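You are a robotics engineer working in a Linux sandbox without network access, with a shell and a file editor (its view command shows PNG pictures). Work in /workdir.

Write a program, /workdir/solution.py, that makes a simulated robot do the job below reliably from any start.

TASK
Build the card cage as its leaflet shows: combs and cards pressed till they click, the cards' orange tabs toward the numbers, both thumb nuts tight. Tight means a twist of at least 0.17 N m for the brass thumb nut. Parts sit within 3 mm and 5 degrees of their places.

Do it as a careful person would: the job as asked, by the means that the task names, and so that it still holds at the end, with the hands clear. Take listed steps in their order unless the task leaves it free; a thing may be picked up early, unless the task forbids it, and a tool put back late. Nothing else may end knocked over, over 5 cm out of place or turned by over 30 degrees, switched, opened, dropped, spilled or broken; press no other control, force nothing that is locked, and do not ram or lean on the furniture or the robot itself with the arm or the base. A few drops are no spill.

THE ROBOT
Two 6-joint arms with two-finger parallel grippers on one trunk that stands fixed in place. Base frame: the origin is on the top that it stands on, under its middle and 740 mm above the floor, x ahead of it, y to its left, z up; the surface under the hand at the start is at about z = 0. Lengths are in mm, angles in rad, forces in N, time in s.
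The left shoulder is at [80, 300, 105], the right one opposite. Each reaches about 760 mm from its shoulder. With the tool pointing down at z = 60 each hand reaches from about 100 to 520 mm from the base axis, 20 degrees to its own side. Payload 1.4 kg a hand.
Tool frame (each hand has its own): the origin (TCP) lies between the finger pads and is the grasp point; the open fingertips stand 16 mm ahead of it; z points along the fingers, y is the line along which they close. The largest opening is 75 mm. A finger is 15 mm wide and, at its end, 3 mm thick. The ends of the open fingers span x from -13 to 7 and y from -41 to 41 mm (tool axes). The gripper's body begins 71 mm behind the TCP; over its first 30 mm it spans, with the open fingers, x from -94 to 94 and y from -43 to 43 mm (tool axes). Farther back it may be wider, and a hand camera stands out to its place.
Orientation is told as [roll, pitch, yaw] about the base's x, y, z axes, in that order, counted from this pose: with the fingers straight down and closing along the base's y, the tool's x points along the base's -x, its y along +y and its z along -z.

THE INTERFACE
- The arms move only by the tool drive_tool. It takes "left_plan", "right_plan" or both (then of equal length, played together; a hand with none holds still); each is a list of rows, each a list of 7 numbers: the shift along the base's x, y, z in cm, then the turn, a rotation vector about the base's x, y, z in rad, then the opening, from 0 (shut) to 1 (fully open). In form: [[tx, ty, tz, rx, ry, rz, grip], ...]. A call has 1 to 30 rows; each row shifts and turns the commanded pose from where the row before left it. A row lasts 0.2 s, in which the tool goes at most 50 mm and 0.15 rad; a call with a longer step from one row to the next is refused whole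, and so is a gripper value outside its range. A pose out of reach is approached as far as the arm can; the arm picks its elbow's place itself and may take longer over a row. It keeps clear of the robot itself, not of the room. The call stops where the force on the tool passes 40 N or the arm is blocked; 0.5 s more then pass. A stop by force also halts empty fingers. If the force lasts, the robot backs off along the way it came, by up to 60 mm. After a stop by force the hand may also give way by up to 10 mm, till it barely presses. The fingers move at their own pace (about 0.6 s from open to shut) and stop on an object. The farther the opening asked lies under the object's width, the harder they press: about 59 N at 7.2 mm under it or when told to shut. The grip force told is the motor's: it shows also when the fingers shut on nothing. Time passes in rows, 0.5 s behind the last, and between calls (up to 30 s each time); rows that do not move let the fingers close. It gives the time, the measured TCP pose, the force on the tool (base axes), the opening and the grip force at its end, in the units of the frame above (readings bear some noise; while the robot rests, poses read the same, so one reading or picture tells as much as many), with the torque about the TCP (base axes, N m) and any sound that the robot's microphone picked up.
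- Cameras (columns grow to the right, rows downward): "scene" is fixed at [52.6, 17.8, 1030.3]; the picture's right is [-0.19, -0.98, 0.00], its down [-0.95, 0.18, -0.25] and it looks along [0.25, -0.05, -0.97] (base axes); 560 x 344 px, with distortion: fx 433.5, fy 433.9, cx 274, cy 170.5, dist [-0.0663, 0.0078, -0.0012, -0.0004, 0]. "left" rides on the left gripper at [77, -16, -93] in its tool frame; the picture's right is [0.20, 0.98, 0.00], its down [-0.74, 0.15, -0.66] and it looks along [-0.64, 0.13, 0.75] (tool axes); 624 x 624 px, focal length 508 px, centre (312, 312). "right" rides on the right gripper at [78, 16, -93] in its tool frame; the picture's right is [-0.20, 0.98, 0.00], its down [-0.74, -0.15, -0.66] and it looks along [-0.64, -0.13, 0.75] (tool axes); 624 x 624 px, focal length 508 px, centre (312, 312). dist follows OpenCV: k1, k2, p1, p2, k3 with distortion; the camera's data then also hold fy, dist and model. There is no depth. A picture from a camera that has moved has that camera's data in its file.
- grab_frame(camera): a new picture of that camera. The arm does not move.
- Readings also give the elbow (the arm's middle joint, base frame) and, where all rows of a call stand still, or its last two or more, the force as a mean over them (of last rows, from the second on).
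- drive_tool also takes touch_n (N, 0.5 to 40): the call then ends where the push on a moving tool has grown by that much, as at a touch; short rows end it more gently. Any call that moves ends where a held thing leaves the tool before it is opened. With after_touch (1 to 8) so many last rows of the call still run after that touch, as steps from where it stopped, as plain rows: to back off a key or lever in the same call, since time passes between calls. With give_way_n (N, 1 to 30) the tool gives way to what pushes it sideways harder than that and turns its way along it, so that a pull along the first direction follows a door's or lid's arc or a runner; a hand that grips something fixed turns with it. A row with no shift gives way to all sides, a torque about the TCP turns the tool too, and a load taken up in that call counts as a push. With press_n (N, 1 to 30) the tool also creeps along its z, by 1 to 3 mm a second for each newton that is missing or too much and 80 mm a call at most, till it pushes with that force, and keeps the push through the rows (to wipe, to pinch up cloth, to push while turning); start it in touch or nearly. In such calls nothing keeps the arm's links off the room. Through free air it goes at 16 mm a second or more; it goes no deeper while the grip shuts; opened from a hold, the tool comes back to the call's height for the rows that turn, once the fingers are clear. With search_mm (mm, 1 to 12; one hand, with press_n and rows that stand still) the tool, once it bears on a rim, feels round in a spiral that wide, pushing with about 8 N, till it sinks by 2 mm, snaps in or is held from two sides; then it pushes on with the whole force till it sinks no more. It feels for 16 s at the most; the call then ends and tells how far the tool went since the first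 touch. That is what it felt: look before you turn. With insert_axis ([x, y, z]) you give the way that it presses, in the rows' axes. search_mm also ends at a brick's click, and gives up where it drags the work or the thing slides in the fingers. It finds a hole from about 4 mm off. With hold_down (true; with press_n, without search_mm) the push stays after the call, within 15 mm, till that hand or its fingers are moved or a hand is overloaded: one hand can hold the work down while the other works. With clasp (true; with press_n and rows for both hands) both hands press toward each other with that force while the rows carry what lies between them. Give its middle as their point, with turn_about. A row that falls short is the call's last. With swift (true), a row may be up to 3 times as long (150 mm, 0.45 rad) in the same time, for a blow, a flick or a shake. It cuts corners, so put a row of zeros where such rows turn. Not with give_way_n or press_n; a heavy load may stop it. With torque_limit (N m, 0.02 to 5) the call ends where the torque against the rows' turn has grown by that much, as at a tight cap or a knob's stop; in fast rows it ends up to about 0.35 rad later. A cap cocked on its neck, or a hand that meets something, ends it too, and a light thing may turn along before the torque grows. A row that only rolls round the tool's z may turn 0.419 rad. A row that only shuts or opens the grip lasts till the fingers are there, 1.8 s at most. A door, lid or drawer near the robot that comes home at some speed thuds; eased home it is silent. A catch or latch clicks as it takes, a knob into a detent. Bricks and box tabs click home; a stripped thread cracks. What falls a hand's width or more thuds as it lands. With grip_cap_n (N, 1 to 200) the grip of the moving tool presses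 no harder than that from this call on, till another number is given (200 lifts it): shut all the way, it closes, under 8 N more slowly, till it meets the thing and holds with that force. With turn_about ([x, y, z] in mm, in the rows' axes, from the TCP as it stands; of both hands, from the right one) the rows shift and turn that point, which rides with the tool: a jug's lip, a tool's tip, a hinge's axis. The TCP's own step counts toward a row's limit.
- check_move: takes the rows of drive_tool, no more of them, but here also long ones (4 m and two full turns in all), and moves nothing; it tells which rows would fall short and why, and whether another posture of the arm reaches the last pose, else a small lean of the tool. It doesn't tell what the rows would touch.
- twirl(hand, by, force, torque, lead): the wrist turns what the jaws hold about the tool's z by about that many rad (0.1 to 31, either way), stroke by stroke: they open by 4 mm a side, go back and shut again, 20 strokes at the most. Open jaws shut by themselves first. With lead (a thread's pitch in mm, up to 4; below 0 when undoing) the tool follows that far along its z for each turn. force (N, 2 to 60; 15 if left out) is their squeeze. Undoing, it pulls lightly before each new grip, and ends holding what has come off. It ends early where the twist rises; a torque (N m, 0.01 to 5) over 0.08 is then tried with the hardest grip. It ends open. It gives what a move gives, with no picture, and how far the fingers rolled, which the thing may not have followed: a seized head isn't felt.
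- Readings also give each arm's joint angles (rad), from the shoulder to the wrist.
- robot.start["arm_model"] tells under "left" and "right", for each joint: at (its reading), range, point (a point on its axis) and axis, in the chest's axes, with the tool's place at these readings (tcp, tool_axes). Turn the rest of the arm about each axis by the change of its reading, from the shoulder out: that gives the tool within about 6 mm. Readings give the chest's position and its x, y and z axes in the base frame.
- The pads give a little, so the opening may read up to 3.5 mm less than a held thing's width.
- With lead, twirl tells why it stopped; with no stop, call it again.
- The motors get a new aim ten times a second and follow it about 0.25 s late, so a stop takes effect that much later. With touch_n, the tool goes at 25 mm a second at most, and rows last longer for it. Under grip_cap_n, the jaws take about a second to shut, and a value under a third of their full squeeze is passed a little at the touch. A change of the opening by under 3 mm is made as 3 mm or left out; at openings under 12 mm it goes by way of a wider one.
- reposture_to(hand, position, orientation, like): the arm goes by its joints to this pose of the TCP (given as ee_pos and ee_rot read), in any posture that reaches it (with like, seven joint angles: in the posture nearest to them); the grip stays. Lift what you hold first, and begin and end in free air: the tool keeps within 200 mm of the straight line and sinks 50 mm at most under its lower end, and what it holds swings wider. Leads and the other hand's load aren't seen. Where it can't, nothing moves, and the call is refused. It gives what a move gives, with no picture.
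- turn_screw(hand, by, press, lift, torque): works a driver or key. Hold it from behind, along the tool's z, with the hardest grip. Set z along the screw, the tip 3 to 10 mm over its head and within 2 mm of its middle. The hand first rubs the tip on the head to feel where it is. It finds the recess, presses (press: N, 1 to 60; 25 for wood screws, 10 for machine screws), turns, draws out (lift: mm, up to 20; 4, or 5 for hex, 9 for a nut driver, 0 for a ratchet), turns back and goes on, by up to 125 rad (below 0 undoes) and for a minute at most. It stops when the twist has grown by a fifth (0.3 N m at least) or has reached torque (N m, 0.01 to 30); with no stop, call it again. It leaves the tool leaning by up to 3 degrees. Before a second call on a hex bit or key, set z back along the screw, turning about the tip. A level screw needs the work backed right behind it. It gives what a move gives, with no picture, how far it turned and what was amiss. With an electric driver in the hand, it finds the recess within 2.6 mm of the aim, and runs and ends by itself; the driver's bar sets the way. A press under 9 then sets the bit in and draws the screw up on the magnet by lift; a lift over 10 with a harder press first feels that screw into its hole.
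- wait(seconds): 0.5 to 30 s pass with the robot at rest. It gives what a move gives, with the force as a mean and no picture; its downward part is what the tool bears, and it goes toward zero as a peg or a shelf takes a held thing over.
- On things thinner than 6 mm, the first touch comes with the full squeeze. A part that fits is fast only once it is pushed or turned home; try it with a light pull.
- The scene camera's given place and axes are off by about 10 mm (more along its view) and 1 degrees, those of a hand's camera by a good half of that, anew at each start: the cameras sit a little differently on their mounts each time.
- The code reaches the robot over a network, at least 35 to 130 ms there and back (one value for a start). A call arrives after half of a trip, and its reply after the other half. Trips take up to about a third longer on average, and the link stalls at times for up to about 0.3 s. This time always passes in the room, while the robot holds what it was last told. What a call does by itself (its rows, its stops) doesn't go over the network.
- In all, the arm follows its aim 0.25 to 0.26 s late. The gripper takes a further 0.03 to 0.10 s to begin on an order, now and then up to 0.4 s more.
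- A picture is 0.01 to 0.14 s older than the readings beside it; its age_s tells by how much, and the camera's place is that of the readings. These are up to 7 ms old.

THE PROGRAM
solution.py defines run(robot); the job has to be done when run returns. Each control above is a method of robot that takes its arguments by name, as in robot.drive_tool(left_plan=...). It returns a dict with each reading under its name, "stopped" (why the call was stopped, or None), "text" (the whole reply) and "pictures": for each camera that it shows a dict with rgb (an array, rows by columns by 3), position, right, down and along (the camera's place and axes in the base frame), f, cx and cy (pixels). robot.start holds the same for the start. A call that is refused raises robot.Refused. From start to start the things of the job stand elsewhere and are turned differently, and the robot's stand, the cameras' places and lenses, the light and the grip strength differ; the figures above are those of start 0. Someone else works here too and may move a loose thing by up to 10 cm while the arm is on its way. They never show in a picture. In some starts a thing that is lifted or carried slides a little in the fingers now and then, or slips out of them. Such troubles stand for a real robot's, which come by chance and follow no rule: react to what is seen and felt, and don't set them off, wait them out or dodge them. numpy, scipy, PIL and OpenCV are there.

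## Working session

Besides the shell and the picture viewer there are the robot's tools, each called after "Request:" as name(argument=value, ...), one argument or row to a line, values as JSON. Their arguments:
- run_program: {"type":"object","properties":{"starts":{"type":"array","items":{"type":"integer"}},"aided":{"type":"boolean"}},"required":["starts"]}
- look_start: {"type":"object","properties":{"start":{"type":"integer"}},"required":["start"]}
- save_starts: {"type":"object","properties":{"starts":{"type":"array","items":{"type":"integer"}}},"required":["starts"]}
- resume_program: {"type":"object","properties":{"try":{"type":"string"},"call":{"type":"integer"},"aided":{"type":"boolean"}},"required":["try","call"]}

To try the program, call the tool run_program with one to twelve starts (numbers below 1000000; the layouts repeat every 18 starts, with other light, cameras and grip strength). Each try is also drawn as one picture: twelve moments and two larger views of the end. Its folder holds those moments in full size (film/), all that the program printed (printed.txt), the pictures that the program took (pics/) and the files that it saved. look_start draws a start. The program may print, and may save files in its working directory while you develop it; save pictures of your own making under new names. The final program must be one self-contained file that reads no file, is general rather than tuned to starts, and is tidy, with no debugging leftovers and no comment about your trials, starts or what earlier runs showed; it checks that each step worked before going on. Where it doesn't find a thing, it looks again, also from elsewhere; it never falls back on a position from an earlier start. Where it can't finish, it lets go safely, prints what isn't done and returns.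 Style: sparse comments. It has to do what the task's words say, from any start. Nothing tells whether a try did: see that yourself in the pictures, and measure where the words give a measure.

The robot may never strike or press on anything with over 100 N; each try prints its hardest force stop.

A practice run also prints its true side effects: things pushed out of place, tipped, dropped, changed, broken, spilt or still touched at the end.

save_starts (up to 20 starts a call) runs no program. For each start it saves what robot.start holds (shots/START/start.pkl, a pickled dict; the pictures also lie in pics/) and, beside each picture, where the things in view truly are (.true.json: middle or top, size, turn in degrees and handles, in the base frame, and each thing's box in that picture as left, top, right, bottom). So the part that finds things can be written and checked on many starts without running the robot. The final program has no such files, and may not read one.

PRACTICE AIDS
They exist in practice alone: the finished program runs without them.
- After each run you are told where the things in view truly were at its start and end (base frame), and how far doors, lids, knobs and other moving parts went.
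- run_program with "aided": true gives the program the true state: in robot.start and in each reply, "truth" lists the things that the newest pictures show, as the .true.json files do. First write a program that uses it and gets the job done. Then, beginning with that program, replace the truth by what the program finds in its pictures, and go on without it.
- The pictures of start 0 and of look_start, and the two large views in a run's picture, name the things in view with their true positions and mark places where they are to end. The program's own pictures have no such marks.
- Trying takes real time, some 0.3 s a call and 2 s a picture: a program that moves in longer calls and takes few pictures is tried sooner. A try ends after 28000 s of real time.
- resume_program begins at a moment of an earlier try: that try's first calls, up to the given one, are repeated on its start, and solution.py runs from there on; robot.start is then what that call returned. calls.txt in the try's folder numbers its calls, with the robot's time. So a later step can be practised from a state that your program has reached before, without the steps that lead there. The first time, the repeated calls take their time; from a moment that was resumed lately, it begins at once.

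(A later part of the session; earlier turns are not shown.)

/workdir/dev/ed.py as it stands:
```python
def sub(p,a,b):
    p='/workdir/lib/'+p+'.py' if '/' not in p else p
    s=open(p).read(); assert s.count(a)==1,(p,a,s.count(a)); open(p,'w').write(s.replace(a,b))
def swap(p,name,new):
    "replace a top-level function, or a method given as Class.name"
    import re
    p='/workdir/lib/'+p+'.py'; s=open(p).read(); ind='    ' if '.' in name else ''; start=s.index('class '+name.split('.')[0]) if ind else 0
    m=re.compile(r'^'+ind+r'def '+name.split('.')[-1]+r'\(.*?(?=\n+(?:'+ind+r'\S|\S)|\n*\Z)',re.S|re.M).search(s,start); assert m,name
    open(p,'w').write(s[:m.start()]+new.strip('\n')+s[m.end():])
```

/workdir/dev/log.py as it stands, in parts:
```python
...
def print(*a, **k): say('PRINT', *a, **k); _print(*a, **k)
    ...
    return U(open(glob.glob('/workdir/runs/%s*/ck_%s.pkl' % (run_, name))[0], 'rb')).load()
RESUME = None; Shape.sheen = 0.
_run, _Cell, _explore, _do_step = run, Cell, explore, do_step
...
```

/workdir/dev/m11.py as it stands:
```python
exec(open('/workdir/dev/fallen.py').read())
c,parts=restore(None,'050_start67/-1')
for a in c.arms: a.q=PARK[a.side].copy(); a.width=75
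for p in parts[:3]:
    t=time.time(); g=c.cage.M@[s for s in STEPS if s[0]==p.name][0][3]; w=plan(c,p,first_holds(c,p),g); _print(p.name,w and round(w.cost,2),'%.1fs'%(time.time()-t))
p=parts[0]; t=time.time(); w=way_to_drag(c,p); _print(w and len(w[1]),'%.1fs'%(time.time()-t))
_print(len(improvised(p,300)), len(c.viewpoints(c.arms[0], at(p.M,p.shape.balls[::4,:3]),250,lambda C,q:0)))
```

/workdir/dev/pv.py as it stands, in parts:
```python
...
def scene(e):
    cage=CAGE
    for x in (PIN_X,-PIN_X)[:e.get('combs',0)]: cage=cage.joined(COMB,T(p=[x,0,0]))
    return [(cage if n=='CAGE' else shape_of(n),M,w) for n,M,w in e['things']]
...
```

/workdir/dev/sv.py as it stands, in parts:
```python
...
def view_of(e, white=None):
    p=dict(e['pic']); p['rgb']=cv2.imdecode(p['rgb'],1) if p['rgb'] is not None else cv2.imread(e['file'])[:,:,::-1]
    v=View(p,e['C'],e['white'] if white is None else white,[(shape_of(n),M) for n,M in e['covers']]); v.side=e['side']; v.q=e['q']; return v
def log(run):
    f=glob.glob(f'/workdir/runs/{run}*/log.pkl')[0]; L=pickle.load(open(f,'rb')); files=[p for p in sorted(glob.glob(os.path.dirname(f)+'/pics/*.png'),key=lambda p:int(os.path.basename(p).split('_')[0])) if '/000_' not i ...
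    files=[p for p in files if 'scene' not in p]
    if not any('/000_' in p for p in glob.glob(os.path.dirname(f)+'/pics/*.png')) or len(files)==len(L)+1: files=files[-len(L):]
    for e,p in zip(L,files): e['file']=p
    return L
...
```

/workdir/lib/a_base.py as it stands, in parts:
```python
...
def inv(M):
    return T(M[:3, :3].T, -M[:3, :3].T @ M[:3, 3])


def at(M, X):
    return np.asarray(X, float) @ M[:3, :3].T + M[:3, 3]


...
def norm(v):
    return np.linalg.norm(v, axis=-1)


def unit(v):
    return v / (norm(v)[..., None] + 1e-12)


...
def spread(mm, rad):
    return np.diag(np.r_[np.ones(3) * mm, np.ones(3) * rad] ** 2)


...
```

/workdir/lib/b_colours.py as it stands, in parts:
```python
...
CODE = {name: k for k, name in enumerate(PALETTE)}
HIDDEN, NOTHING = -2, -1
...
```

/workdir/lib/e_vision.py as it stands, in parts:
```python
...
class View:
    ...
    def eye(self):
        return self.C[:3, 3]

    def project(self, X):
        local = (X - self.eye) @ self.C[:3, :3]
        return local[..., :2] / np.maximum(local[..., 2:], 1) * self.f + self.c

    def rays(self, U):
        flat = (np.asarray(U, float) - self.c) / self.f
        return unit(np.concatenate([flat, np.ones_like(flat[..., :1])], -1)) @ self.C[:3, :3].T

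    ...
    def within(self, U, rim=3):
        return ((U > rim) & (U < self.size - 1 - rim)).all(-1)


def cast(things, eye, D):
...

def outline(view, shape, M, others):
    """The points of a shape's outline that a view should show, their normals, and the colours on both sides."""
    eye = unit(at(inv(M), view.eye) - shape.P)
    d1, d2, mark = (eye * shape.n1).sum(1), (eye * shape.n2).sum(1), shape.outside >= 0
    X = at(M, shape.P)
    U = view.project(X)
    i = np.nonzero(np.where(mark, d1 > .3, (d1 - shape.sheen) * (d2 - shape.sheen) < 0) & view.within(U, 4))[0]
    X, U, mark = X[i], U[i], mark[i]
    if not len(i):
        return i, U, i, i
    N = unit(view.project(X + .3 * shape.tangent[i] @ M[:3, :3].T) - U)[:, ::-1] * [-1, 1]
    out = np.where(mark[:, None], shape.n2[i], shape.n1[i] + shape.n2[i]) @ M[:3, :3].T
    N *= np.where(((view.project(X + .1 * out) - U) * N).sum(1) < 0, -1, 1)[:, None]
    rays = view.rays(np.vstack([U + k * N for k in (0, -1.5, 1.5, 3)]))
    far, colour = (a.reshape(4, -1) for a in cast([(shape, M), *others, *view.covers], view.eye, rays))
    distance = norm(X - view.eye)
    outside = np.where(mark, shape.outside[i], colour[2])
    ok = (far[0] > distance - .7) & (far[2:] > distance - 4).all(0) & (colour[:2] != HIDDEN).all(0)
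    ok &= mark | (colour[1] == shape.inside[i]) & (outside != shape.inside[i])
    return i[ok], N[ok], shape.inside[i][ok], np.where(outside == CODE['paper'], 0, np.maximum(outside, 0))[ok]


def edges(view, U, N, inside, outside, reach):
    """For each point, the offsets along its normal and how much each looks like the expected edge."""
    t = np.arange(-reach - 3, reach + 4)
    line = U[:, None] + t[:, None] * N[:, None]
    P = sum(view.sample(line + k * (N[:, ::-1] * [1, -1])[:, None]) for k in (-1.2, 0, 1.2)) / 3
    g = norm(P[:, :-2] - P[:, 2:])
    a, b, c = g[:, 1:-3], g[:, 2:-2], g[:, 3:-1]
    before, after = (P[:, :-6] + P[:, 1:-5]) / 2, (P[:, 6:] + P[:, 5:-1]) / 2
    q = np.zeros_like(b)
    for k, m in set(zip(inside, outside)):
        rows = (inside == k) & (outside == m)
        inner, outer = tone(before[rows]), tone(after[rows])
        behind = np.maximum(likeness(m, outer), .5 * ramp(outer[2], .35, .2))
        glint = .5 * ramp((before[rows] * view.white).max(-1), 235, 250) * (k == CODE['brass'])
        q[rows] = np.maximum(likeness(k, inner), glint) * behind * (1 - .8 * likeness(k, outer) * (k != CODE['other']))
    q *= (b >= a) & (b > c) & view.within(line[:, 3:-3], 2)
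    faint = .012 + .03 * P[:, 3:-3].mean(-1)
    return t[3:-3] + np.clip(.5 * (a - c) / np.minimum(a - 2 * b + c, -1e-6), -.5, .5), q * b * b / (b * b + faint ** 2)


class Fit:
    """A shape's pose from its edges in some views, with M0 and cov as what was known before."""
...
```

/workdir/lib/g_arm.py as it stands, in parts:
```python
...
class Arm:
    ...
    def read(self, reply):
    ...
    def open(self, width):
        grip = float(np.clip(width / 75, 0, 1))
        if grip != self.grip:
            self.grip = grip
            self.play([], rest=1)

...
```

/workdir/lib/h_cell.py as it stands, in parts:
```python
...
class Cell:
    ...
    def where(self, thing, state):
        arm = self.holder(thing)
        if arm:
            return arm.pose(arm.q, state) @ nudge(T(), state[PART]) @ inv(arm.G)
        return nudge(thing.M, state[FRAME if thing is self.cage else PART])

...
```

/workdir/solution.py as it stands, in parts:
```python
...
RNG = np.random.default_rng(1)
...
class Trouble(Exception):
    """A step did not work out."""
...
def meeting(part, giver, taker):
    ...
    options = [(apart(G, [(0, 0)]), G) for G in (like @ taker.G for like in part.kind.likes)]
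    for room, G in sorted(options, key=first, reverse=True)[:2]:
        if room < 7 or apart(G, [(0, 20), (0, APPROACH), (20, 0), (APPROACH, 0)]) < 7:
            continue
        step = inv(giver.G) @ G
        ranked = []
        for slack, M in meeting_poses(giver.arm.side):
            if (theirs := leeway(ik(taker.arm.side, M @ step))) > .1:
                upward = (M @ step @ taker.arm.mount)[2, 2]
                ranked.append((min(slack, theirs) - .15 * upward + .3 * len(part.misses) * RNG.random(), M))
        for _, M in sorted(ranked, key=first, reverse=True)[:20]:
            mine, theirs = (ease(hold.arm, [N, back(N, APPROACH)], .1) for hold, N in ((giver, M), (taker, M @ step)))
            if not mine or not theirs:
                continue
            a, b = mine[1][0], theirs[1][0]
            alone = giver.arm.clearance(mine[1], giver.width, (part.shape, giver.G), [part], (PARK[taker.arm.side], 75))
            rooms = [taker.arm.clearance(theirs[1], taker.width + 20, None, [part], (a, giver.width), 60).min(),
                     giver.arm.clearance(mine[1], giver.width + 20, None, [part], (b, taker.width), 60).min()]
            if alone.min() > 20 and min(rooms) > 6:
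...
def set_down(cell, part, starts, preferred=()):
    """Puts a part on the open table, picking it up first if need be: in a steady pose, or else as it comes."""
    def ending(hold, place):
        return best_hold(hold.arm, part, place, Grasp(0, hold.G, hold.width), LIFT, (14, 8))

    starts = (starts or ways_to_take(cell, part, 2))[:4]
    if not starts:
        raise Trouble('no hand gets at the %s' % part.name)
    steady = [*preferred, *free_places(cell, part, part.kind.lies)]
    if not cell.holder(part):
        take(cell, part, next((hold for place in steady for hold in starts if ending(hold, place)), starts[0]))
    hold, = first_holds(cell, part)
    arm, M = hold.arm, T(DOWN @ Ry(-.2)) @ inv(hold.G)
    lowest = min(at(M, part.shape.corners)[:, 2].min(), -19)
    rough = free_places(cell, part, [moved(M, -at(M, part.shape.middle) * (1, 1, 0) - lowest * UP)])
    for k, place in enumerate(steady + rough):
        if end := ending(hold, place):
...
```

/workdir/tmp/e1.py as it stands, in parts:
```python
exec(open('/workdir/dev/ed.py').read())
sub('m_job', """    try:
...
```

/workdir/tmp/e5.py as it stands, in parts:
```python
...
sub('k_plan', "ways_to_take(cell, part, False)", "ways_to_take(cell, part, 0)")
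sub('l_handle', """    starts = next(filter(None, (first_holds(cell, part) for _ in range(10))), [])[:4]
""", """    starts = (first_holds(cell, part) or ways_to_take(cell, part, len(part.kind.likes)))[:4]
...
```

```bash
cd /workdir; rm -f tmp/a.png; python3 dev/pv.py 054_start127 4 380 345:260 346:260 354:260 363:260
```

```text
0 0; 0 0; 0 7; 0 0; 
```

View /workdir/tmp/a.png

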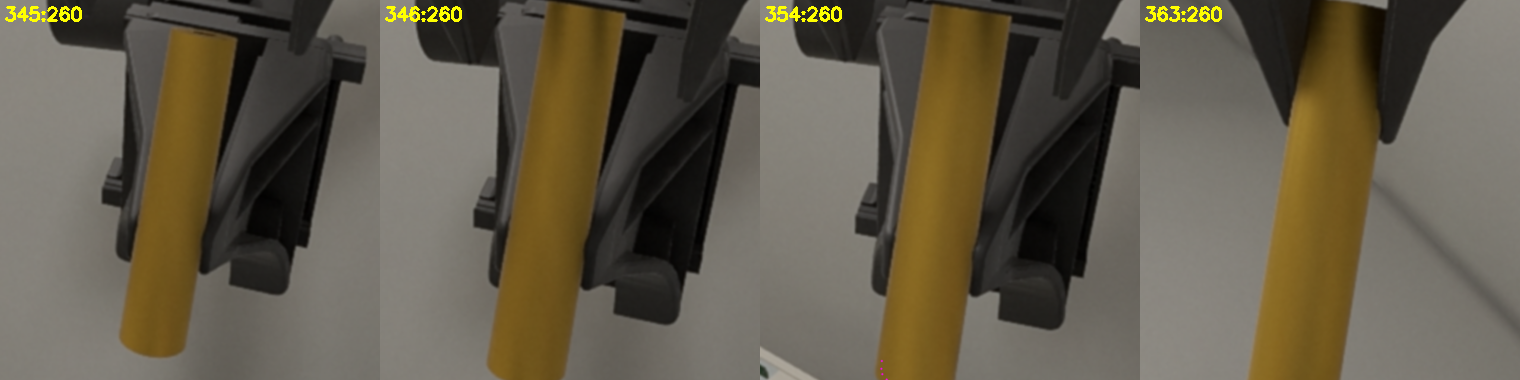

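```bash
cd /workdir; cat > tmp/q.py <<'E'
import sys; sys.argv=['x']
exec(open('/workdir/dev/pv.py').read())
for run,ks in (('054_start127',(345,363)),):
  L=log(run)
  for k in ks:
    e=L[k]; v=view_of(e); S=scene(e); s,M=[(s,M) for s,M,w in S if w][0]; c=at(M,s.middle); print(k,e['q'].round(2),v.eye.round(),c.round(),norm(c-v.eye).round())
    for n,(sh,N) in list(zip([x[0] for x in e['covers']],v.covers))+[(t[0],(a,b)) for t,(a,b,_) in zip(e['things'],S)]:
        f,_=cast([(sh,N)],v.eye,unit(c-v.eye)[None])
        if np.isfinite(f[0]): print('   ',n,f.round(),at(inv(N),v.eye).round())
E
python3 tmp/q.py
```

```text
345 [-1.08 -0.19  0.22  0.38 -0.13  0.58] [255.  41. 254.] [ 293. -128.  250.] 173.0
    FINGER [251.] [137. -27. 127.]
    PALM [270.] [137. -20. 127.]
    BENCH [482.] [-169.  101.  242.]
    PILLAR [165.] [-165.   22.   82.]
363 [-1.44 -0.53  1.07 -0.9   0.99  1.04] [206. 132. 202.] [282.  63. 280.] 129.0
    BENCH [907.] [-217.  192.  190.]
    PILLAR [121.] [-119.   46.   54.]
```

```bash
cd /workdir; cat >> tmp/q.py <<'E'
shape=s; view=v; others=[]
eye = unit(at(inv(M), view.eye) - shape.P)
d1, d2, mark = (eye * shape.n1).sum(1), (eye * shape.n2).sum(1), shape.outside >= 0
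X = at(M, shape.P); U = view.project(X)
i = np.nonzero(np.where(mark, d1 > .3, (d1 - shape.sheen) * (d2 - shape.sheen) < 0) & view.within(U, 4))[0]
print(len(i), len(outline(v,s,M,[])[0]), len(outline(v,s,M,[(a,b) for a,b,w in S if not w])[0]), np.linalg.det(M[:3,:3]), np.linalg.det(v.C[:3,:3]), M.round(3), v.C.round(3))
X,U=X[i],U[i]; far,col=cast([(shape,M)],view.eye,view.rays(U)); print((far-norm(X-view.eye)).round(1))
E
python3 tmp/q.py
```

```text
345 [-1.08 -0.19  0.22  0.38 -0.13  0.58] [255.  41. 254.] [ 293. -128.  250.] 173.0
    FINGER [251.] [137. -27. 127.]
    PALM [270.] [137. -20. 127.]
    BENCH [482.] [-169.  101.  242.]
    PILLAR [165.] [-165.   22.   82.]
363 [-1.44 -0.53  1.07 -0.9   0.99  1.04] [206. 132. 202.] [282.  63. 280.] 129.0
    BENCH [907.] [-217.  192.  190.]
    PILLAR [121.] [-119.   46.   54.]
92 59 0 1.0 0.999999999999999 [[  0.46  -0.09  -0.88 312.59]
 [ -0.26   0.94  -0.23  70.87]
 [  0.85   0.33   0.41 265.8 ]
 [  0.     0.     0.     1.  ]] [[  0.24  -0.87   0.43 206.  ]
 [  0.79  -0.08  -0.6  132.24]
 [  0.56   0.48   0.67 202.14]
 [  0.     0.     0.     1.  ]]
[inf inf inf inf inf inf inf inf inf inf inf inf inf inf inf inf inf inf inf inf inf inf inf inf inf inf inf inf inf inf inf inf inf inf inf inf inf inf inf inf inf inf inf inf inf inf inf inf inf
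 inf inf inf inf inf inf inf inf inf inf inf inf inf inf inf inf inf inf inf inf inf inf inf inf inf inf inf inf inf inf inf inf inf inf inf inf inf inf inf inf inf inf inf]
```

```bash
cd /workdir; python3 - <<'E'
exec(open('/workdir/dev/ed.py').read())
sub('e_vision', """    ok = (far[0] > distance - .7) & (far[2:] > distance - 4).all(0) & (colour[:2] != HIDDEN).all(0)
""", """    clutter = distance + np.where(shape.inside[i] == CODE['black'], 200, 3)  # black does not show against a hand
    ok = (far[0] > distance - .7) & (far[2:] > distance - 4).all(0) & ((colour != HIDDEN) | (far > clutter))[:3].all(0)
""")
E
cat > tmp/q.py <<'E'
import sys; B=sys.argv[1:]; sys.argv=['x']
exec(open('/workdir/dev/pv.py').read())
new=outline; src=open('/workdir/bak_lib_2350/e_vision.py').read(); exec(src[src.index('def outline'):src.index('def edges')]); old=outline
R=collections.defaultdict(list)
for run in B:
  L=log(run)
  for k,e in enumerate(L):
    if 'things' not in e: continue
    S=scene(e); w=[j for j,x in enumerate(S) if x[2]]
    if not w or k%2: continue
    v=view_of(e); s,M,_=S[w[0]]; O=[(a,b) for j,(a,b,_) in enumerate(S) if j!=w[0]]; r=[]
    for outline in (old,new):
        f=Fit(s,M,spread(1.5,.01),[v],O,(5,3)); r+=[f.found,f.count]; 
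        if outline is old: M0=f.M
    R[e['things'][w[0]][0]].append(r+[norm(at(f.M,s.middle)-at(M0,s.middle))])
    a,b=r[0]/max(r[1],1),r[2]/max(r[3],1)
    if (a>.5 and r[0]>=12)!=(b>.5 and r[2]>=12) or R[e['things'][w[0]][0]][-1][-1]>1: print(run,k,e['things'][w[0]][0],r,'%.1f'%R[e['things'][w[0]][0]][-1][-1])
for n,r in R.items():
    r=np.array(r); print(n,len(r),r[:,:4].mean(0).round(),'share %.3f %.3f'%((r[:,0]/(r[:,1]+1)).mean(),(r[:,2]/(r[:,3]+1)).mean()),'move %.2f'%r[:,4].mean())
E
ls runs | grep "^052"; timeout 500 python3 tmp/q.py 054_start127 054_start133 054_start130 054_start126
```

```text
052_start118
052_start123
052_start86
052_start88
052_start91
052_start93
052_start95
052_start99
054_start127 184 black [np.int64(79), 100, np.int64(105), 152] 3.7
054_start127 220 green [np.int64(14), 44, np.int64(46), 79] 0.3
054_start127 312 PILLAR [np.int64(51), 51, np.int64(64), 64] 1.2
054_start127 340 PILLAR [np.int64(8), 10, np.int64(53), 59] 2.7
054_start127 342 PILLAR [np.int64(29), 30, np.int64(72), 74] 1.3
054_start127 348 PILLAR [np.int64(6), 8, np.int64(59), 61] 2.4
054_start127 350 PILLAR [np.int64(28), 28, np.int64(74), 74] 1.8
054_start127 354 PILLAR [np.int64(8), 8, np.int64(79), 79] 0.7
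054_start127 356 PILLAR [np.int64(4), 5, np.int64(60), 61] 2.3
054_start127 362 PILLAR [0, 0, np.int64(60), 82] 3.6
054_start133 66 COMB [np.int64(50), 79, np.int64(58), 118] 0.6
054_start133 282 PILLAR [0, 0, np.int64(80), 81] 0.9
054_start133 294 PILLAR [0, 0, np.int64(44), 65] 2.0
054_start133 300 PILLAR [np.int64(19), 19, np.int64(58), 59] 1.5
054_start133 302 PILLAR [np.int64(27), 27, np.int64(58), 59] 1.3
054_start133 376 NUT [np.int64(7), 8, np.int64(13), 14] 0.2
054_start130 390 NUT [np.int64(9), 9, np.int64(15), 15] 0.3
054_start126 128 COMB [np.int64(57), 117, np.int64(65), 126] 0.0
054_start126 258 black [np.int64(15), 73, np.int64(64), 138] 1.0
054_start126 260 black [np.int64(66), 125, np.int64(89), 162] 2.5
054_start126 266 black [np.int64(64), 116, np.int64(64), 133] 0.7
054_start126 374 white [np.int64(95), 125, np.int64(133), 162] 1.2
COMB 104 [121. 145. 125. 150.] share 0.816 0.817 move 0.05
red 32 [ 72.  98.  76. 103.] share 0.707 0.717 move 0.06
black 57 [68. 92. 71. 96.] share 0.733 0.736 move 0.18
green 77 [ 77.  99.  83. 105.] share 0.741 0.753 move 0.09
blue 36 [100. 120. 103. 124.] share 0.814 0.813 move 0.07
yellow 52 [67. 85. 70. 88.] share 0.781 0.791 move 0.12
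white 46 [78. 92. 82. 96.] share 0.798 0.801 move 0.09
PILLAR 87 [42. 46. 54. 60.] share 0.819 0.856 move 0.36
BAR 30 [105. 117. 109. 125.] share 0.856 0.859 move 0.06
NUT 56 [29. 32. 31. 34.] share 0.868 0.877 move 0.08
```

```bash
cd /workdir; python3 - <<'E'
exec(open('/workdir/dev/ed.py').read())
sub('l_handle', """    if not starts:
        raise Trouble('no hand gets at""", """    if not starts:
        cell.things.remove(part)  # it may lie otherwise than it seemed
        raise Trouble('no hand gets at""")
sub('k_plan', """                upward = (M @ step @ taker.arm.mount)[2, 2]
                ranked.append((min(slack, theirs) - .15 * upward + .3 * len(part.misses) * RNG.random(), M))
""", """                upward, fall = (M @ step @ taker.arm.mount)[2, 2], (M[0, 3] + M[2, 3]) / 1500
                ranked.append((min(slack, theirs) - .15 * upward - fall + .3 * len(part.misses) * RNG.random(), M))
""")
E
cat mk; LIMIT=3300 ./mk dev/log.py; awk 'length>120' lib/*.py; python3 -m py_compile solution.py; timeout 200 python3 dev/m11.py
```

```text
#!/bin/bash
# ./mk [dev files]; LIMIT=seconds for the watchdog of dev builds
cd /workdir
if [ $# -gt 0 ]; then (cat lib/*.py "$@"; sed "s/LIMIT/${LIMIT:-2700}/" dev/dog.py) > solution.py; else cat lib/*.py > solution.py; fi
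python3 -m py_compile solution.py
Traceback (most recent call last):
  File "/workdir/dev/m11.py", line 5, in <module>
    t=time.time(); g=c.cage.M@[s for s in STEPS if s[0]==p.name][0][3]; w=plan(c,p,first_holds(c,p),g); _print(p.name,w and round(w.cost,2),'%.1fs'%(time.time()-t))
                                                                          ~~~~^^^^^^^^^^^^^^^^^^^^^^^^
  File "<string>", line 1728, in plan
  File "<string>", line 1728, in <genexpr>
  File "<string>", line 1717, in ending
AttributeError: 'Thing' object has no attribute 'started'
```

```bash
cd /workdir; sed -i 's/^RESUME = None; Shape.sheen = 0./RESUME = None; Shape.sheen = 0.; Thing.started = False; Thing.tries = 0/' dev/log.py; timeout 200 python3 dev/m11.py; LIMIT=3300 ./mk dev/log.py
```

```text
comb 5.98 2.1s
comb 7.31 0.9s
red card 0.88 0.3s
  DRAG comb [ 85. -45.   9.] ('right', array([ 83., -35.,  18.]), array([ 0., -0., -1.]), [[16, 16]]) cpu 5
3 4.2s
120 3
```

Request:
run_program(
  starts=[144,146,148,150,151,152,156,157],
  aided=true,
)

```text
start 144: the program ran to its end; ended at 1809 s after 1094 calls; force stops 0; side effects: none; picture: runs/055_start144/film.png
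truly, at the start (base frame, mm): spacer pillar middle [303.0, -270.0, 38.0], turned -90.0 degrees; spacer pillar middle [303.0, -325.0, 38.0], turned -90.0 degrees; locking bar middle [217.0, -104.0, 13.0], turned -90.0 degrees; guide comb middle [302.0, -95.0, 18.0], turned -85.0 degrees; guide comb middle [262.0, -112.0, 18.0], turned -90.0 degrees; power card middle [418.0, -391.0, 37.0], turned -90.0 degrees; processor card middle [418.0, 79.0, 37.0], turned -90.0 degrees; memory card middle [418.0, 169.0, 37.0], turned -90.0 degrees; memory card middle [418.0, -301.0, 37.0], turned -90.0 degrees; video card middle [288.0, 89.0, 37.0], turned -90.0 degrees; sound card middle [418.0, 124.0, 37.0], turned -90.0 degrees; port card middle [418.0, -346.0, 37.0], turned -90.0 degrees; brass thumb nut middle [240.0, -363.0, 7.0], turned 34.0 degrees; brass thumb nut middle [137.0, -63.0, 7.0], turned 86.0 degrees; scrap tray middle [398.0, 315.0, 11.0], turned -90.0 degrees; open console middle [388.0, 530.0, 42.0], turned -90.0 degrees
truly, at the end (base frame, mm): spacer pillar middle [418.0, -234.0, 46.0], turned -90.0 degrees; spacer pillar middle [418.0, 14.0, 46.0], turned -73.0 degrees; locking bar middle [418.0, -110.0, 84.0], turned -90.0 degrees; guide comb middle [377.0, -110.0, 30.0], turned -90.0 degrees; guide comb middle [459.0, -110.0, 30.0], turned -90.0 degrees; power card middle [418.0, -27.0, 49.0], turned -90.0 degrees; processor card middle [418.0, -54.0, 49.0], turned -90.0 degrees; memory card middle [418.0, -82.0, 49.0], turned -90.0 degrees; memory card middle [418.0, -111.0, 49.0], turned -90.0 degrees; video card middle [418.0, -139.0, 49.0], turned -90.0 degrees; sound card middle [418.0, -167.0, 49.0], turned -90.0 degrees; port card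 middle [418.0, -195.0, 49.0], turned -90.0 degrees; brass thumb nut middle [418.0, -234.0, 95.0], turned 158.0 degrees; brass thumb nut middle [418.0, 14.0, 95.0], turned 100.0 degrees; open console middle [388.0, 530.0, 42.0], turned -90.0 degrees; leaflet middle [583.0, -101.0, 133.0], turned -93.0 degrees
trying again: the comb is not home yet
trying again: out of reach
trying again: the yellow card is not home yet
trying again: stopped on the way: stopped in row 6 (right hand): the held thing left the tool; the commanded pose is now the measured one

start 146: the program ran to its end; ended at 1758 s after 1081 calls; force stops 0; side effects: none; picture: runs/055_start146/film.png
truly, at the start (base frame, mm): spacer pillar middle [303.0, -220.0, 38.0], turned -90.0 degrees; spacer pillar middle [303.0, -275.0, 38.0], turned -90.0 degrees; locking bar middle [208.0, -105.0, 12.0], turned -83.0 degrees; guide comb middle [319.0, -31.0, 18.0], turned -86.0 degrees; guide comb middle [275.0, -80.0, 18.0], turned -86.0 degrees; power card middle [418.0, -341.0, 37.0], turned -90.0 degrees; processor card middle [418.0, 129.0, 37.0], turned -90.0 degrees; memory card middle [418.0, 219.0, 37.0], turned -90.0 degrees; memory card middle [418.0, -251.0, 37.0], turned -90.0 degrees; video card middle [288.0, 139.0, 37.0], turned -90.0 degrees; sound card middle [418.0, 174.0, 37.0], turned -90.0 degrees; port card middle [418.0, -296.0, 37.0], turned -90.0 degrees; brass thumb nut middle [425.0, -387.0, 7.0], turned -102.0 degrees; brass thumb nut middle [237.0, -348.0, 7.0], turned -36.0 degrees; scrap tray middle [398.0, 365.0, 11.0], turned -90.0 degrees; steel thumb nut middle [374.0, 524.0, 76.0], turned -90.0 degrees
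truly, at the end (base frame, mm): spacer pillar middle [418.0, 64.0, 46.0], turned -31.0 degrees; spacer pillar middle [418.0, -184.0, 46.0], turned -49.0 degrees; locking bar middle [418.0, -60.0, 84.0], turned -90.0 degrees; guide comb middle [377.0, -60.0, 30.0], turned -90.0 degrees; guide comb middle [459.0, -60.0, 30.0], turned -90.0 degrees; power card middle [418.0, 23.0, 49.0], turned -90.0 degrees; processor card middle [418.0, -4.0, 49.0], turned -90.0 degrees; memory card middle [418.0, -32.0, 49.0], turned -90.0 degrees; memory card middle [418.0, -61.0, 49.0], turned -90.0 degrees; video card middle [418.0, -89.0, 49.0], turned -90.0 degrees; sound card middle [418.0, -117.0, 49.0], turned -90.0 degrees; port card middle [418.0, -145.0, 49.0], turned -90.0 degrees; brass thumb nut middle [418.0, 64.0, 95.0], turned -37.0 degrees; brass thumb nut middle [418.0, -184.0, 95.0], turned 75.0 degrees; scrap tray middle [398.0, 365.0, 11.0], turned -90.0 degrees; steel thumb nut middle [374.0, 524.0, 76.0], turned -90.0 degrees
trying again: the yellow card is not home yet

start 148: the program ran to its end; ended at 2088 s after 1195 calls; force stops 3, the hardest at 43 N; side effects: none; picture: runs/055_start148/film.png
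truly, at the start (base frame, mm): spacer pillar middle [303.0, -220.0, 38.0], turned -90.0 degrees; spacer pillar middle [303.0, -275.0, 38.0], turned -90.0 degrees; locking bar middle [214.0, -50.0, 13.0], turned -90.0 degrees; guide comb middle [167.0, -191.0, 6.0], turned -88.0 degrees; guide comb middle [253.0, -100.0, 18.0], turned -91.0 degrees; power card middle [418.0, -341.0, 37.0], turned -90.0 degrees; processor card middle [418.0, 129.0, 37.0], turned -90.0 degrees; memory card middle [418.0, 219.0, 37.0], turned -90.0 degrees; memory card middle [418.0, -251.0, 37.0], turned -90.0 degrees; video card middle [288.0, 139.0, 37.0], turned -90.0 degrees; sound card middle [418.0, 174.0, 37.0], turned -90.0 degrees; port card middle [418.0, -296.0, 37.0], turned -90.0 degrees; brass thumb nut middle [300.0, -20.0, 7.0], turned 102.0 degrees; brass thumb nut middle [78.0, -80.0, 7.0], turned -83.0 degrees; scrap tray middle [398.0, 365.0, 11.0], turned -90.0 degrees; steel thumb nut middle [374.0, 524.0, 76.0], turned -90.0 degrees
truly, at the end (base frame, mm): spacer pillar middle [418.0, 64.0, 46.0], turned -29.0 degrees; spacer pillar middle [418.0, -184.0, 46.0], turned -51.0 degrees; locking bar middle [418.0, -60.0, 84.0], turned -90.0 degrees; guide comb middle [377.0, -60.0, 30.0], turned 90.0 degrees; guide comb middle [459.0, -60.0, 30.0], turned -90.0 degrees; power card middle [418.0, 23.0, 49.0], turned -90.0 degrees; processor card middle [418.0, -5.0, 49.0], turned -90.0 degrees; memory card middle [418.0, -32.0, 49.0], turned -90.0 degrees; memory card middle [418.0, -61.0, 49.0], turned -90.0 degrees; video card middle [418.0, -88.0, 49.0], turned -90.0 degrees; sound card middle [418.0, -117.0, 49.0], turned -90.0 degrees; port card middle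 [418.0, -145.0, 49.0], turned -90.0 degrees; brass thumb nut middle [418.0, 64.0, 95.0], turned 107.0 degrees; brass thumb nut middle [418.0, -184.0, 95.0], turned 175.0 degrees; steel thumb nut middle [374.0, 524.0, 76.0], turned -90.0 degrees; cooling fan middle [374.0, 580.0, 62.0], turned -90.0 degrees
trying again: the comb is not home yet
trying again: the comb is not home yet
trying again: the comb is not home yet
trying again: the comb is not where it was
solution.py:2433: RuntimeWarning: invalid value encountered in arccos
  share, N = _refine(shape, M, *a, **k); say('    refine', name_of(shape), at(N, shape.middle).round(), 'tilt %.0f share %.2f' % (np.degrees(np.arccos(N[2, 2])), share)); return share, N
trying again: the yellow card is not home yet

start 150: the program ran to its end; ended at 1638 s after 998 calls; force stops 0; side effects: none; picture: runs/055_start150/film.png
truly, at the start (base frame, mm): spacer pillar middle [303.0, -220.0, 38.0], turned -90.0 degrees; spacer pillar middle [303.0, -275.0, 38.0], turned -90.0 degrees; locking bar middle [204.0, -69.0, 13.0], turned -86.0 degrees; guide comb middle [306.0, -59.0, 18.0], turned -92.0 degrees; guide comb middle [250.0, -151.0, 18.0], turned -90.0 degrees; power card middle [418.0, -341.0, 37.0], turned -90.0 degrees; memory card middle [418.0, 219.0, 37.0], turned -90.0 degrees; memory card middle [418.0, -251.0, 37.0], turned -90.0 degrees; video card middle [288.0, 139.0, 37.0], turned -90.0 degrees; sound card middle [418.0, 174.0, 37.0], turned -90.0 degrees; port card middle [418.0, -296.0, 37.0], turned -90.0 degrees; brass thumb nut middle [320.0, 86.0, 7.0], turned -90.0 degrees; brass thumb nut middle [153.0, -205.0, 7.0], turned 100.0 degrees; scrap tray middle [398.0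, 365.0, 11.0], turned -90.0 degrees; leaflet middle [583.0, -57.0, 133.0], turned -92.0 degrees; open console middle [388.0, 580.0, 42.0], turned -90.0 degrees
truly, at the end (base frame, mm): spacer pillar middle [418.0, 64.0, 46.0], turned -52.0 degrees; spacer pillar middle [418.0, -184.0, 46.0], turned -101.0 degrees; locking bar middle [418.0, -61.0, 84.0], turned -90.0 degrees; guide comb middle [377.0, -60.0, 30.0], turned -90.0 degrees; guide comb middle [459.0, -60.0, 30.0], turned -90.0 degrees; power card middle [418.0, 23.0, 49.0], turned -90.0 degrees; processor card middle [418.0, -4.0, 49.0], turned -90.0 degrees; memory card middle [418.0, -33.0, 49.0], turned -90.0 degrees; memory card middle [418.0, -61.0, 49.0], turned -90.0 degrees; video card middle [418.0, -89.0, 49.0], turned -90.0 degrees; sound card middle [418.0, -117.0, 49.0], turned -90.0 degrees; port card middle [418.0, -145.0, 49.0], turned -90.0 degrees; brass thumb nut middle [418.0, -184.0, 95.0], turned -79.0 degrees; brass thumb nut middle [418.0, 64.0, 95.0], turned 152.0 degrees; scrap tray middle [398.0, 365.0, 11.0], turned -90.0 degrees; leaflet middle [583.0, -57.0, 133.0], turned -92.0 degrees
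trying again: the yellow card is not home yet

start 151: the program ran to its end; ended at 1688 s after 987 calls; force stops 0; side effects: none; picture: runs/055_start151/film.png
truly, at the start (base frame, mm): spacer pillar middle [303.0, -220.0, 38.0], turned -90.0 degrees; spacer pillar middle [303.0, -275.0, 38.0], turned -90.0 degrees; locking bar middle [180.0, 17.0, 4.0], turned -106.0 degrees; guide comb middle [311.0, -17.0, 6.0], turned 99.0 degrees; guide comb middle [250.0, -55.0, 18.0], turned -88.0 degrees; power card middle [418.0, -341.0, 37.0], turned -90.0 degrees; processor card middle [418.0, 129.0, 37.0], turned -90.0 degrees; memory card middle [418.0, 219.0, 37.0], turned -90.0 degrees; memory card middle [418.0, -251.0, 37.0], turned -90.0 degrees; video card middle [288.0, 139.0, 37.0], turned -90.0 degrees; sound card middle [418.0, 174.0, 37.0], turned -90.0 degrees; port card middle [418.0, -296.0, 37.0], turned -90.0 degrees; brass thumb nut middle [54.0, -131.0, 7.0], turned 43.0 degrees; brass thumb nut middle [251.0, -386.0, 7.0], turned 95.0 degrees; scrap tray middle [398.0, 365.0, 11.0], turned -90.0 degrees; steel thumb nut middle [374.0, 524.0, 76.0], turned -90.0 degrees
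truly, at the end (base frame, mm): spacer pillar middle [418.0, 64.0, 46.0], turned -30.0 degrees; spacer pillar middle [418.0, -184.0, 46.0], turned -44.0 degrees; locking bar middle [418.0, -60.0, 84.0], turned -90.0 degrees; guide comb middle [377.0, -60.0, 30.0], turned 90.0 degrees; guide comb middle [459.0, -60.0, 30.0], turned -90.0 degrees; power card middle [418.0, 23.0, 49.0], turned -90.0 degrees; processor card middle [418.0, -5.0, 49.0], turned -90.0 degrees; memory card middle [418.0, -33.0, 49.0], turned -90.0 degrees; memory card middle [418.0, -61.0, 49.0], turned -90.0 degrees; video card middle [418.0, -89.0, 49.0], turned -90.0 degrees; sound card middle [418.0, -117.0, 49.0], turned -90.0 degrees; port card middle [418.0, -145.0, 49.0], turned -90.0 degrees; brass thumb nut middle [418.0, 64.0, 95.0], turned 158.0 degrees; brass thumb nut middle [418.0, -184.0, 95.0], turned -121.0 degrees; scrap tray middle [398.0, 365.0, 11.0], turned -90.0 degrees; steel thumb nut middle [374.0, 524.0, 76.0], turned -90.0 degrees
trying again: the yellow card is not home yet

start 152: the program ran to its end; ended at 1737 s after 986 calls; force stops 0; side effects: none; picture: runs/055_start152/film.png
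truly, at the start (base frame, mm): spacer pillar middle [303.0, -420.0, 38.0], turned -90.0 degrees; spacer pillar middle [303.0, -475.0, 38.0], turned -90.0 degrees; locking bar middle [214.0, -250.0, 13.0], turned -90.0 degrees; guide comb middle [121.0, -495.0, 6.0], turned -27.0 degrees; guide comb middle [295.0, -221.0, 18.0], turned -80.0 degrees; power card middle [418.0, -541.0, 37.0], turned -90.0 degrees; processor card middle [418.0, -71.0, 37.0], turned -90.0 degrees; memory card middle [418.0, 19.0, 37.0], turned -90.0 degrees; memory card middle [418.0, -451.0, 37.0], turned -90.0 degrees; video card middle [288.0, -61.0, 37.0], turned -90.0 degrees; sound card middle [418.0, -26.0, 37.0], turned -90.0 degrees; port card middle [418.0, -496.0, 37.0], turned -90.0 degrees; brass thumb nut middle [139.0, -194.0, 7.0], turned -84.0 degrees; brass thumb nut middle [268.0, -375.0, 7.0], turned -102.0 degrees; steel thumb nut middle [374.0, 324.0, 76.0], turned -90.0 degrees; cooling fan middle [374.0, 380.0, 62.0], turned -90.0 degrees
truly, at the end (base frame, mm): spacer pillar middle [418.0, -136.0, 46.0], turned -45.0 degrees; spacer pillar middle [418.0, -384.0, 46.0], turned -65.0 degrees; locking bar middle [418.0, -260.0, 84.0], turned -90.0 degrees; guide comb middle [459.0, -260.0, 30.0], turned -90.0 degrees; guide comb middle [377.0, -260.0, 30.0], turned -90.0 degrees; power card middle [418.0, -177.0, 49.0], turned -90.0 degrees; processor card middle [418.0, -205.0, 49.0], turned -90.0 degrees; memory card middle [418.0, -261.0, 49.0], turned -90.0 degrees; memory card middle [418.0, -233.0, 49.0], turned -90.0 degrees; video card middle [418.0, -289.0, 49.0], turned -90.0 degrees; sound card middle [418.0, -317.0, 49.0], turned -90.0 degrees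; port card middle [418.0, -345.0, 49.0], turned -90.0 degrees; brass thumb nut middle [418.0, -136.0, 95.0], turned 26.0 degrees; brass thumb nut middle [418.0, -384.0, 95.0], turned -123.0 degrees; cooling fan middle [374.0, 380.0, 62.0], turned -90.0 degrees; heat sink middle [374.0, 380.0, 47.0], turned -90.0 degrees

start 156: the program ran to its end; ended at 1766 s after 1047 calls; force stops 0; side effects: none; picture: runs/055_start156/film.png
truly, at the start (base frame, mm): spacer pillar middle [303.0, -220.0, 38.0], turned -90.0 degrees; spacer pillar middle [303.0, -275.0, 38.0], turned -90.0 degrees; locking bar middle [214.0, -50.0, 13.0], turned -90.0 degrees; guide comb middle [131.0, -109.0, 6.0], turned -70.0 degrees; guide comb middle [271.0, -38.0, 6.0], turned -96.0 degrees; power card middle [418.0, -341.0, 37.0], turned -90.0 degrees; processor card middle [418.0, 129.0, 37.0], turned -90.0 degrees; memory card middle [418.0, 219.0, 37.0], turned -90.0 degrees; memory card middle [418.0, -251.0, 37.0], turned -90.0 degrees; video card middle [288.0, 139.0, 37.0], turned -90.0 degrees; sound card middle [418.0, 174.0, 37.0], turned -90.0 degrees; port card middle [418.0, -296.0, 37.0], turned -90.0 degrees; brass thumb nut middle [439.0, -209.0, 7.0], turned -86.0 degrees; brass thumb nut middle [308.0, -344.0, 7.0], turned 155.0 degrees; scrap tray middle [398.0, 365.0, 11.0], turned -90.0 degrees; steel thumb nut middle [374.0, 524.0, 76.0], turned -90.0 degrees
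truly, at the end (base frame, mm): spacer pillar middle [418.0, 64.0, 46.0], turned -33.0 degrees; spacer pillar middle [418.0, -184.0, 46.0], turned -44.0 degrees; locking bar middle [418.0, -59.0, 84.0], turned -90.0 degrees; guide comb middle [459.0, -60.0, 30.0], turned -90.0 degrees; guide comb middle [377.0, -60.0, 30.0], turned -90.0 degrees; power card middle [418.0, 23.0, 49.0], turned -90.0 degrees; processor card middle [418.0, -5.0, 49.0], turned -90.0 degrees; memory card middle [418.0, -32.0, 49.0], turned -90.0 degrees; memory card middle [418.0, -61.0, 49.0], turned -90.0 degrees; video card middle [418.0, -89.0, 49.0], turned -90.0 degrees; sound card middle [418.0, -117.0, 49.0], turned -90.0 degrees; port card middle [418.0, -145.0, 49.0], turned -90.0 degrees; brass thumb nut middle [418.0, -184.0, 95.0], turned -64.0 degrees; brass thumb nut middle [418.0, 64.0, 95.0], turned -61.0 degrees; scrap tray middle [398.0, 365.0, 11.0], turned -90.0 degrees; steel thumb nut middle [374.0, 524.0, 76.0], turned -90.0 degrees
trying again: the black card is not where it was
trying again: the yellow card is not home yet

start 157: the program ran to its end; ended at 2011 s after 1198 calls; force stops 1, the hardest at 44 N; side effects: none; picture: runs/055_start157/film.png
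truly, at the start (base frame, mm): spacer pillar middle [303.0, -220.0, 38.0], turned -90.0 degrees; spacer pillar middle [303.0, -275.0, 38.0], turned -90.0 degrees; locking bar middle [219.0, -49.0, 13.0], turned -88.0 degrees; guide comb middle [409.0, 272.0, 6.0], turned 12.0 degrees; guide comb middle [85.0, -46.0, 6.0], turned 90.0 degrees; power card middle [418.0, -341.0, 37.0], turned -90.0 degrees; processor card middle [418.0, 129.0, 37.0], turned -90.0 degrees; memory card middle [418.0, 219.0, 37.0], turned -90.0 degrees; memory card middle [418.0, -251.0, 37.0], turned -90.0 degrees; video card middle [288.0, 139.0, 37.0], turned -90.0 degrees; sound card middle [418.0, 174.0, 37.0], turned -90.0 degrees; port card middle [418.0, -296.0, 37.0], turned -90.0 degrees; brass thumb nut middle [171.0, -217.0, 7.0], turned -165.0 degrees; brass thumb nut middle [268.0, -101.0, 7.0], turned -74.0 degrees; scrap tray middle [398.0, 365.0, 11.0], turned -90.0 degrees; leaflet middle [584.0, -141.0, 133.0], turned -91.0 degrees
truly, at the end (base frame, mm): spacer pillar middle [418.0, 64.0, 46.0], turned -31.0 degrees; spacer pillar middle [418.0, -184.0, 46.0], turned -43.0 degrees; locking bar middle [418.0, -61.0, 84.0], turned -90.0 degrees; guide comb middle [377.0, -60.0, 30.0], turned -90.0 degrees; guide comb middle [459.0, -60.0, 30.0], turned 90.0 degrees; power card middle [418.0, 23.0, 49.0], turned -90.0 degrees; processor card middle [418.0, -5.0, 49.0], turned -90.0 degrees; memory card middle [418.0, -33.0, 49.0], turned -90.0 degrees; memory card middle [418.0, -61.0, 49.0], turned -90.0 degrees; video card middle [418.0, -89.0, 49.0], turned -90.0 degrees; sound card middle [418.0, -117.0, 49.0], turned -90.0 degrees; port card middle [418.0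, -145.0, 49.0], turned -90.0 degrees; brass thumb nut middle [418.0, 64.0, 95.0], turned -95.0 degrees; brass thumb nut middle [418.0, -184.0, 95.0], turned -65.0 degrees; scrap tray middle [398.0, 365.0, 11.0], turned -90.0 degrees; cooling fan middle [374.0, 580.0, 62.0], turned -90.0 degrees
trying again: the other hand does not see the comb
trying again: the comb is not home yet
trying again: the other hand does not see the comb
trying again: stopped on the way: stopped in row 6 (left hand): the held thing left the tool; the commanded pose is now the measured one
```

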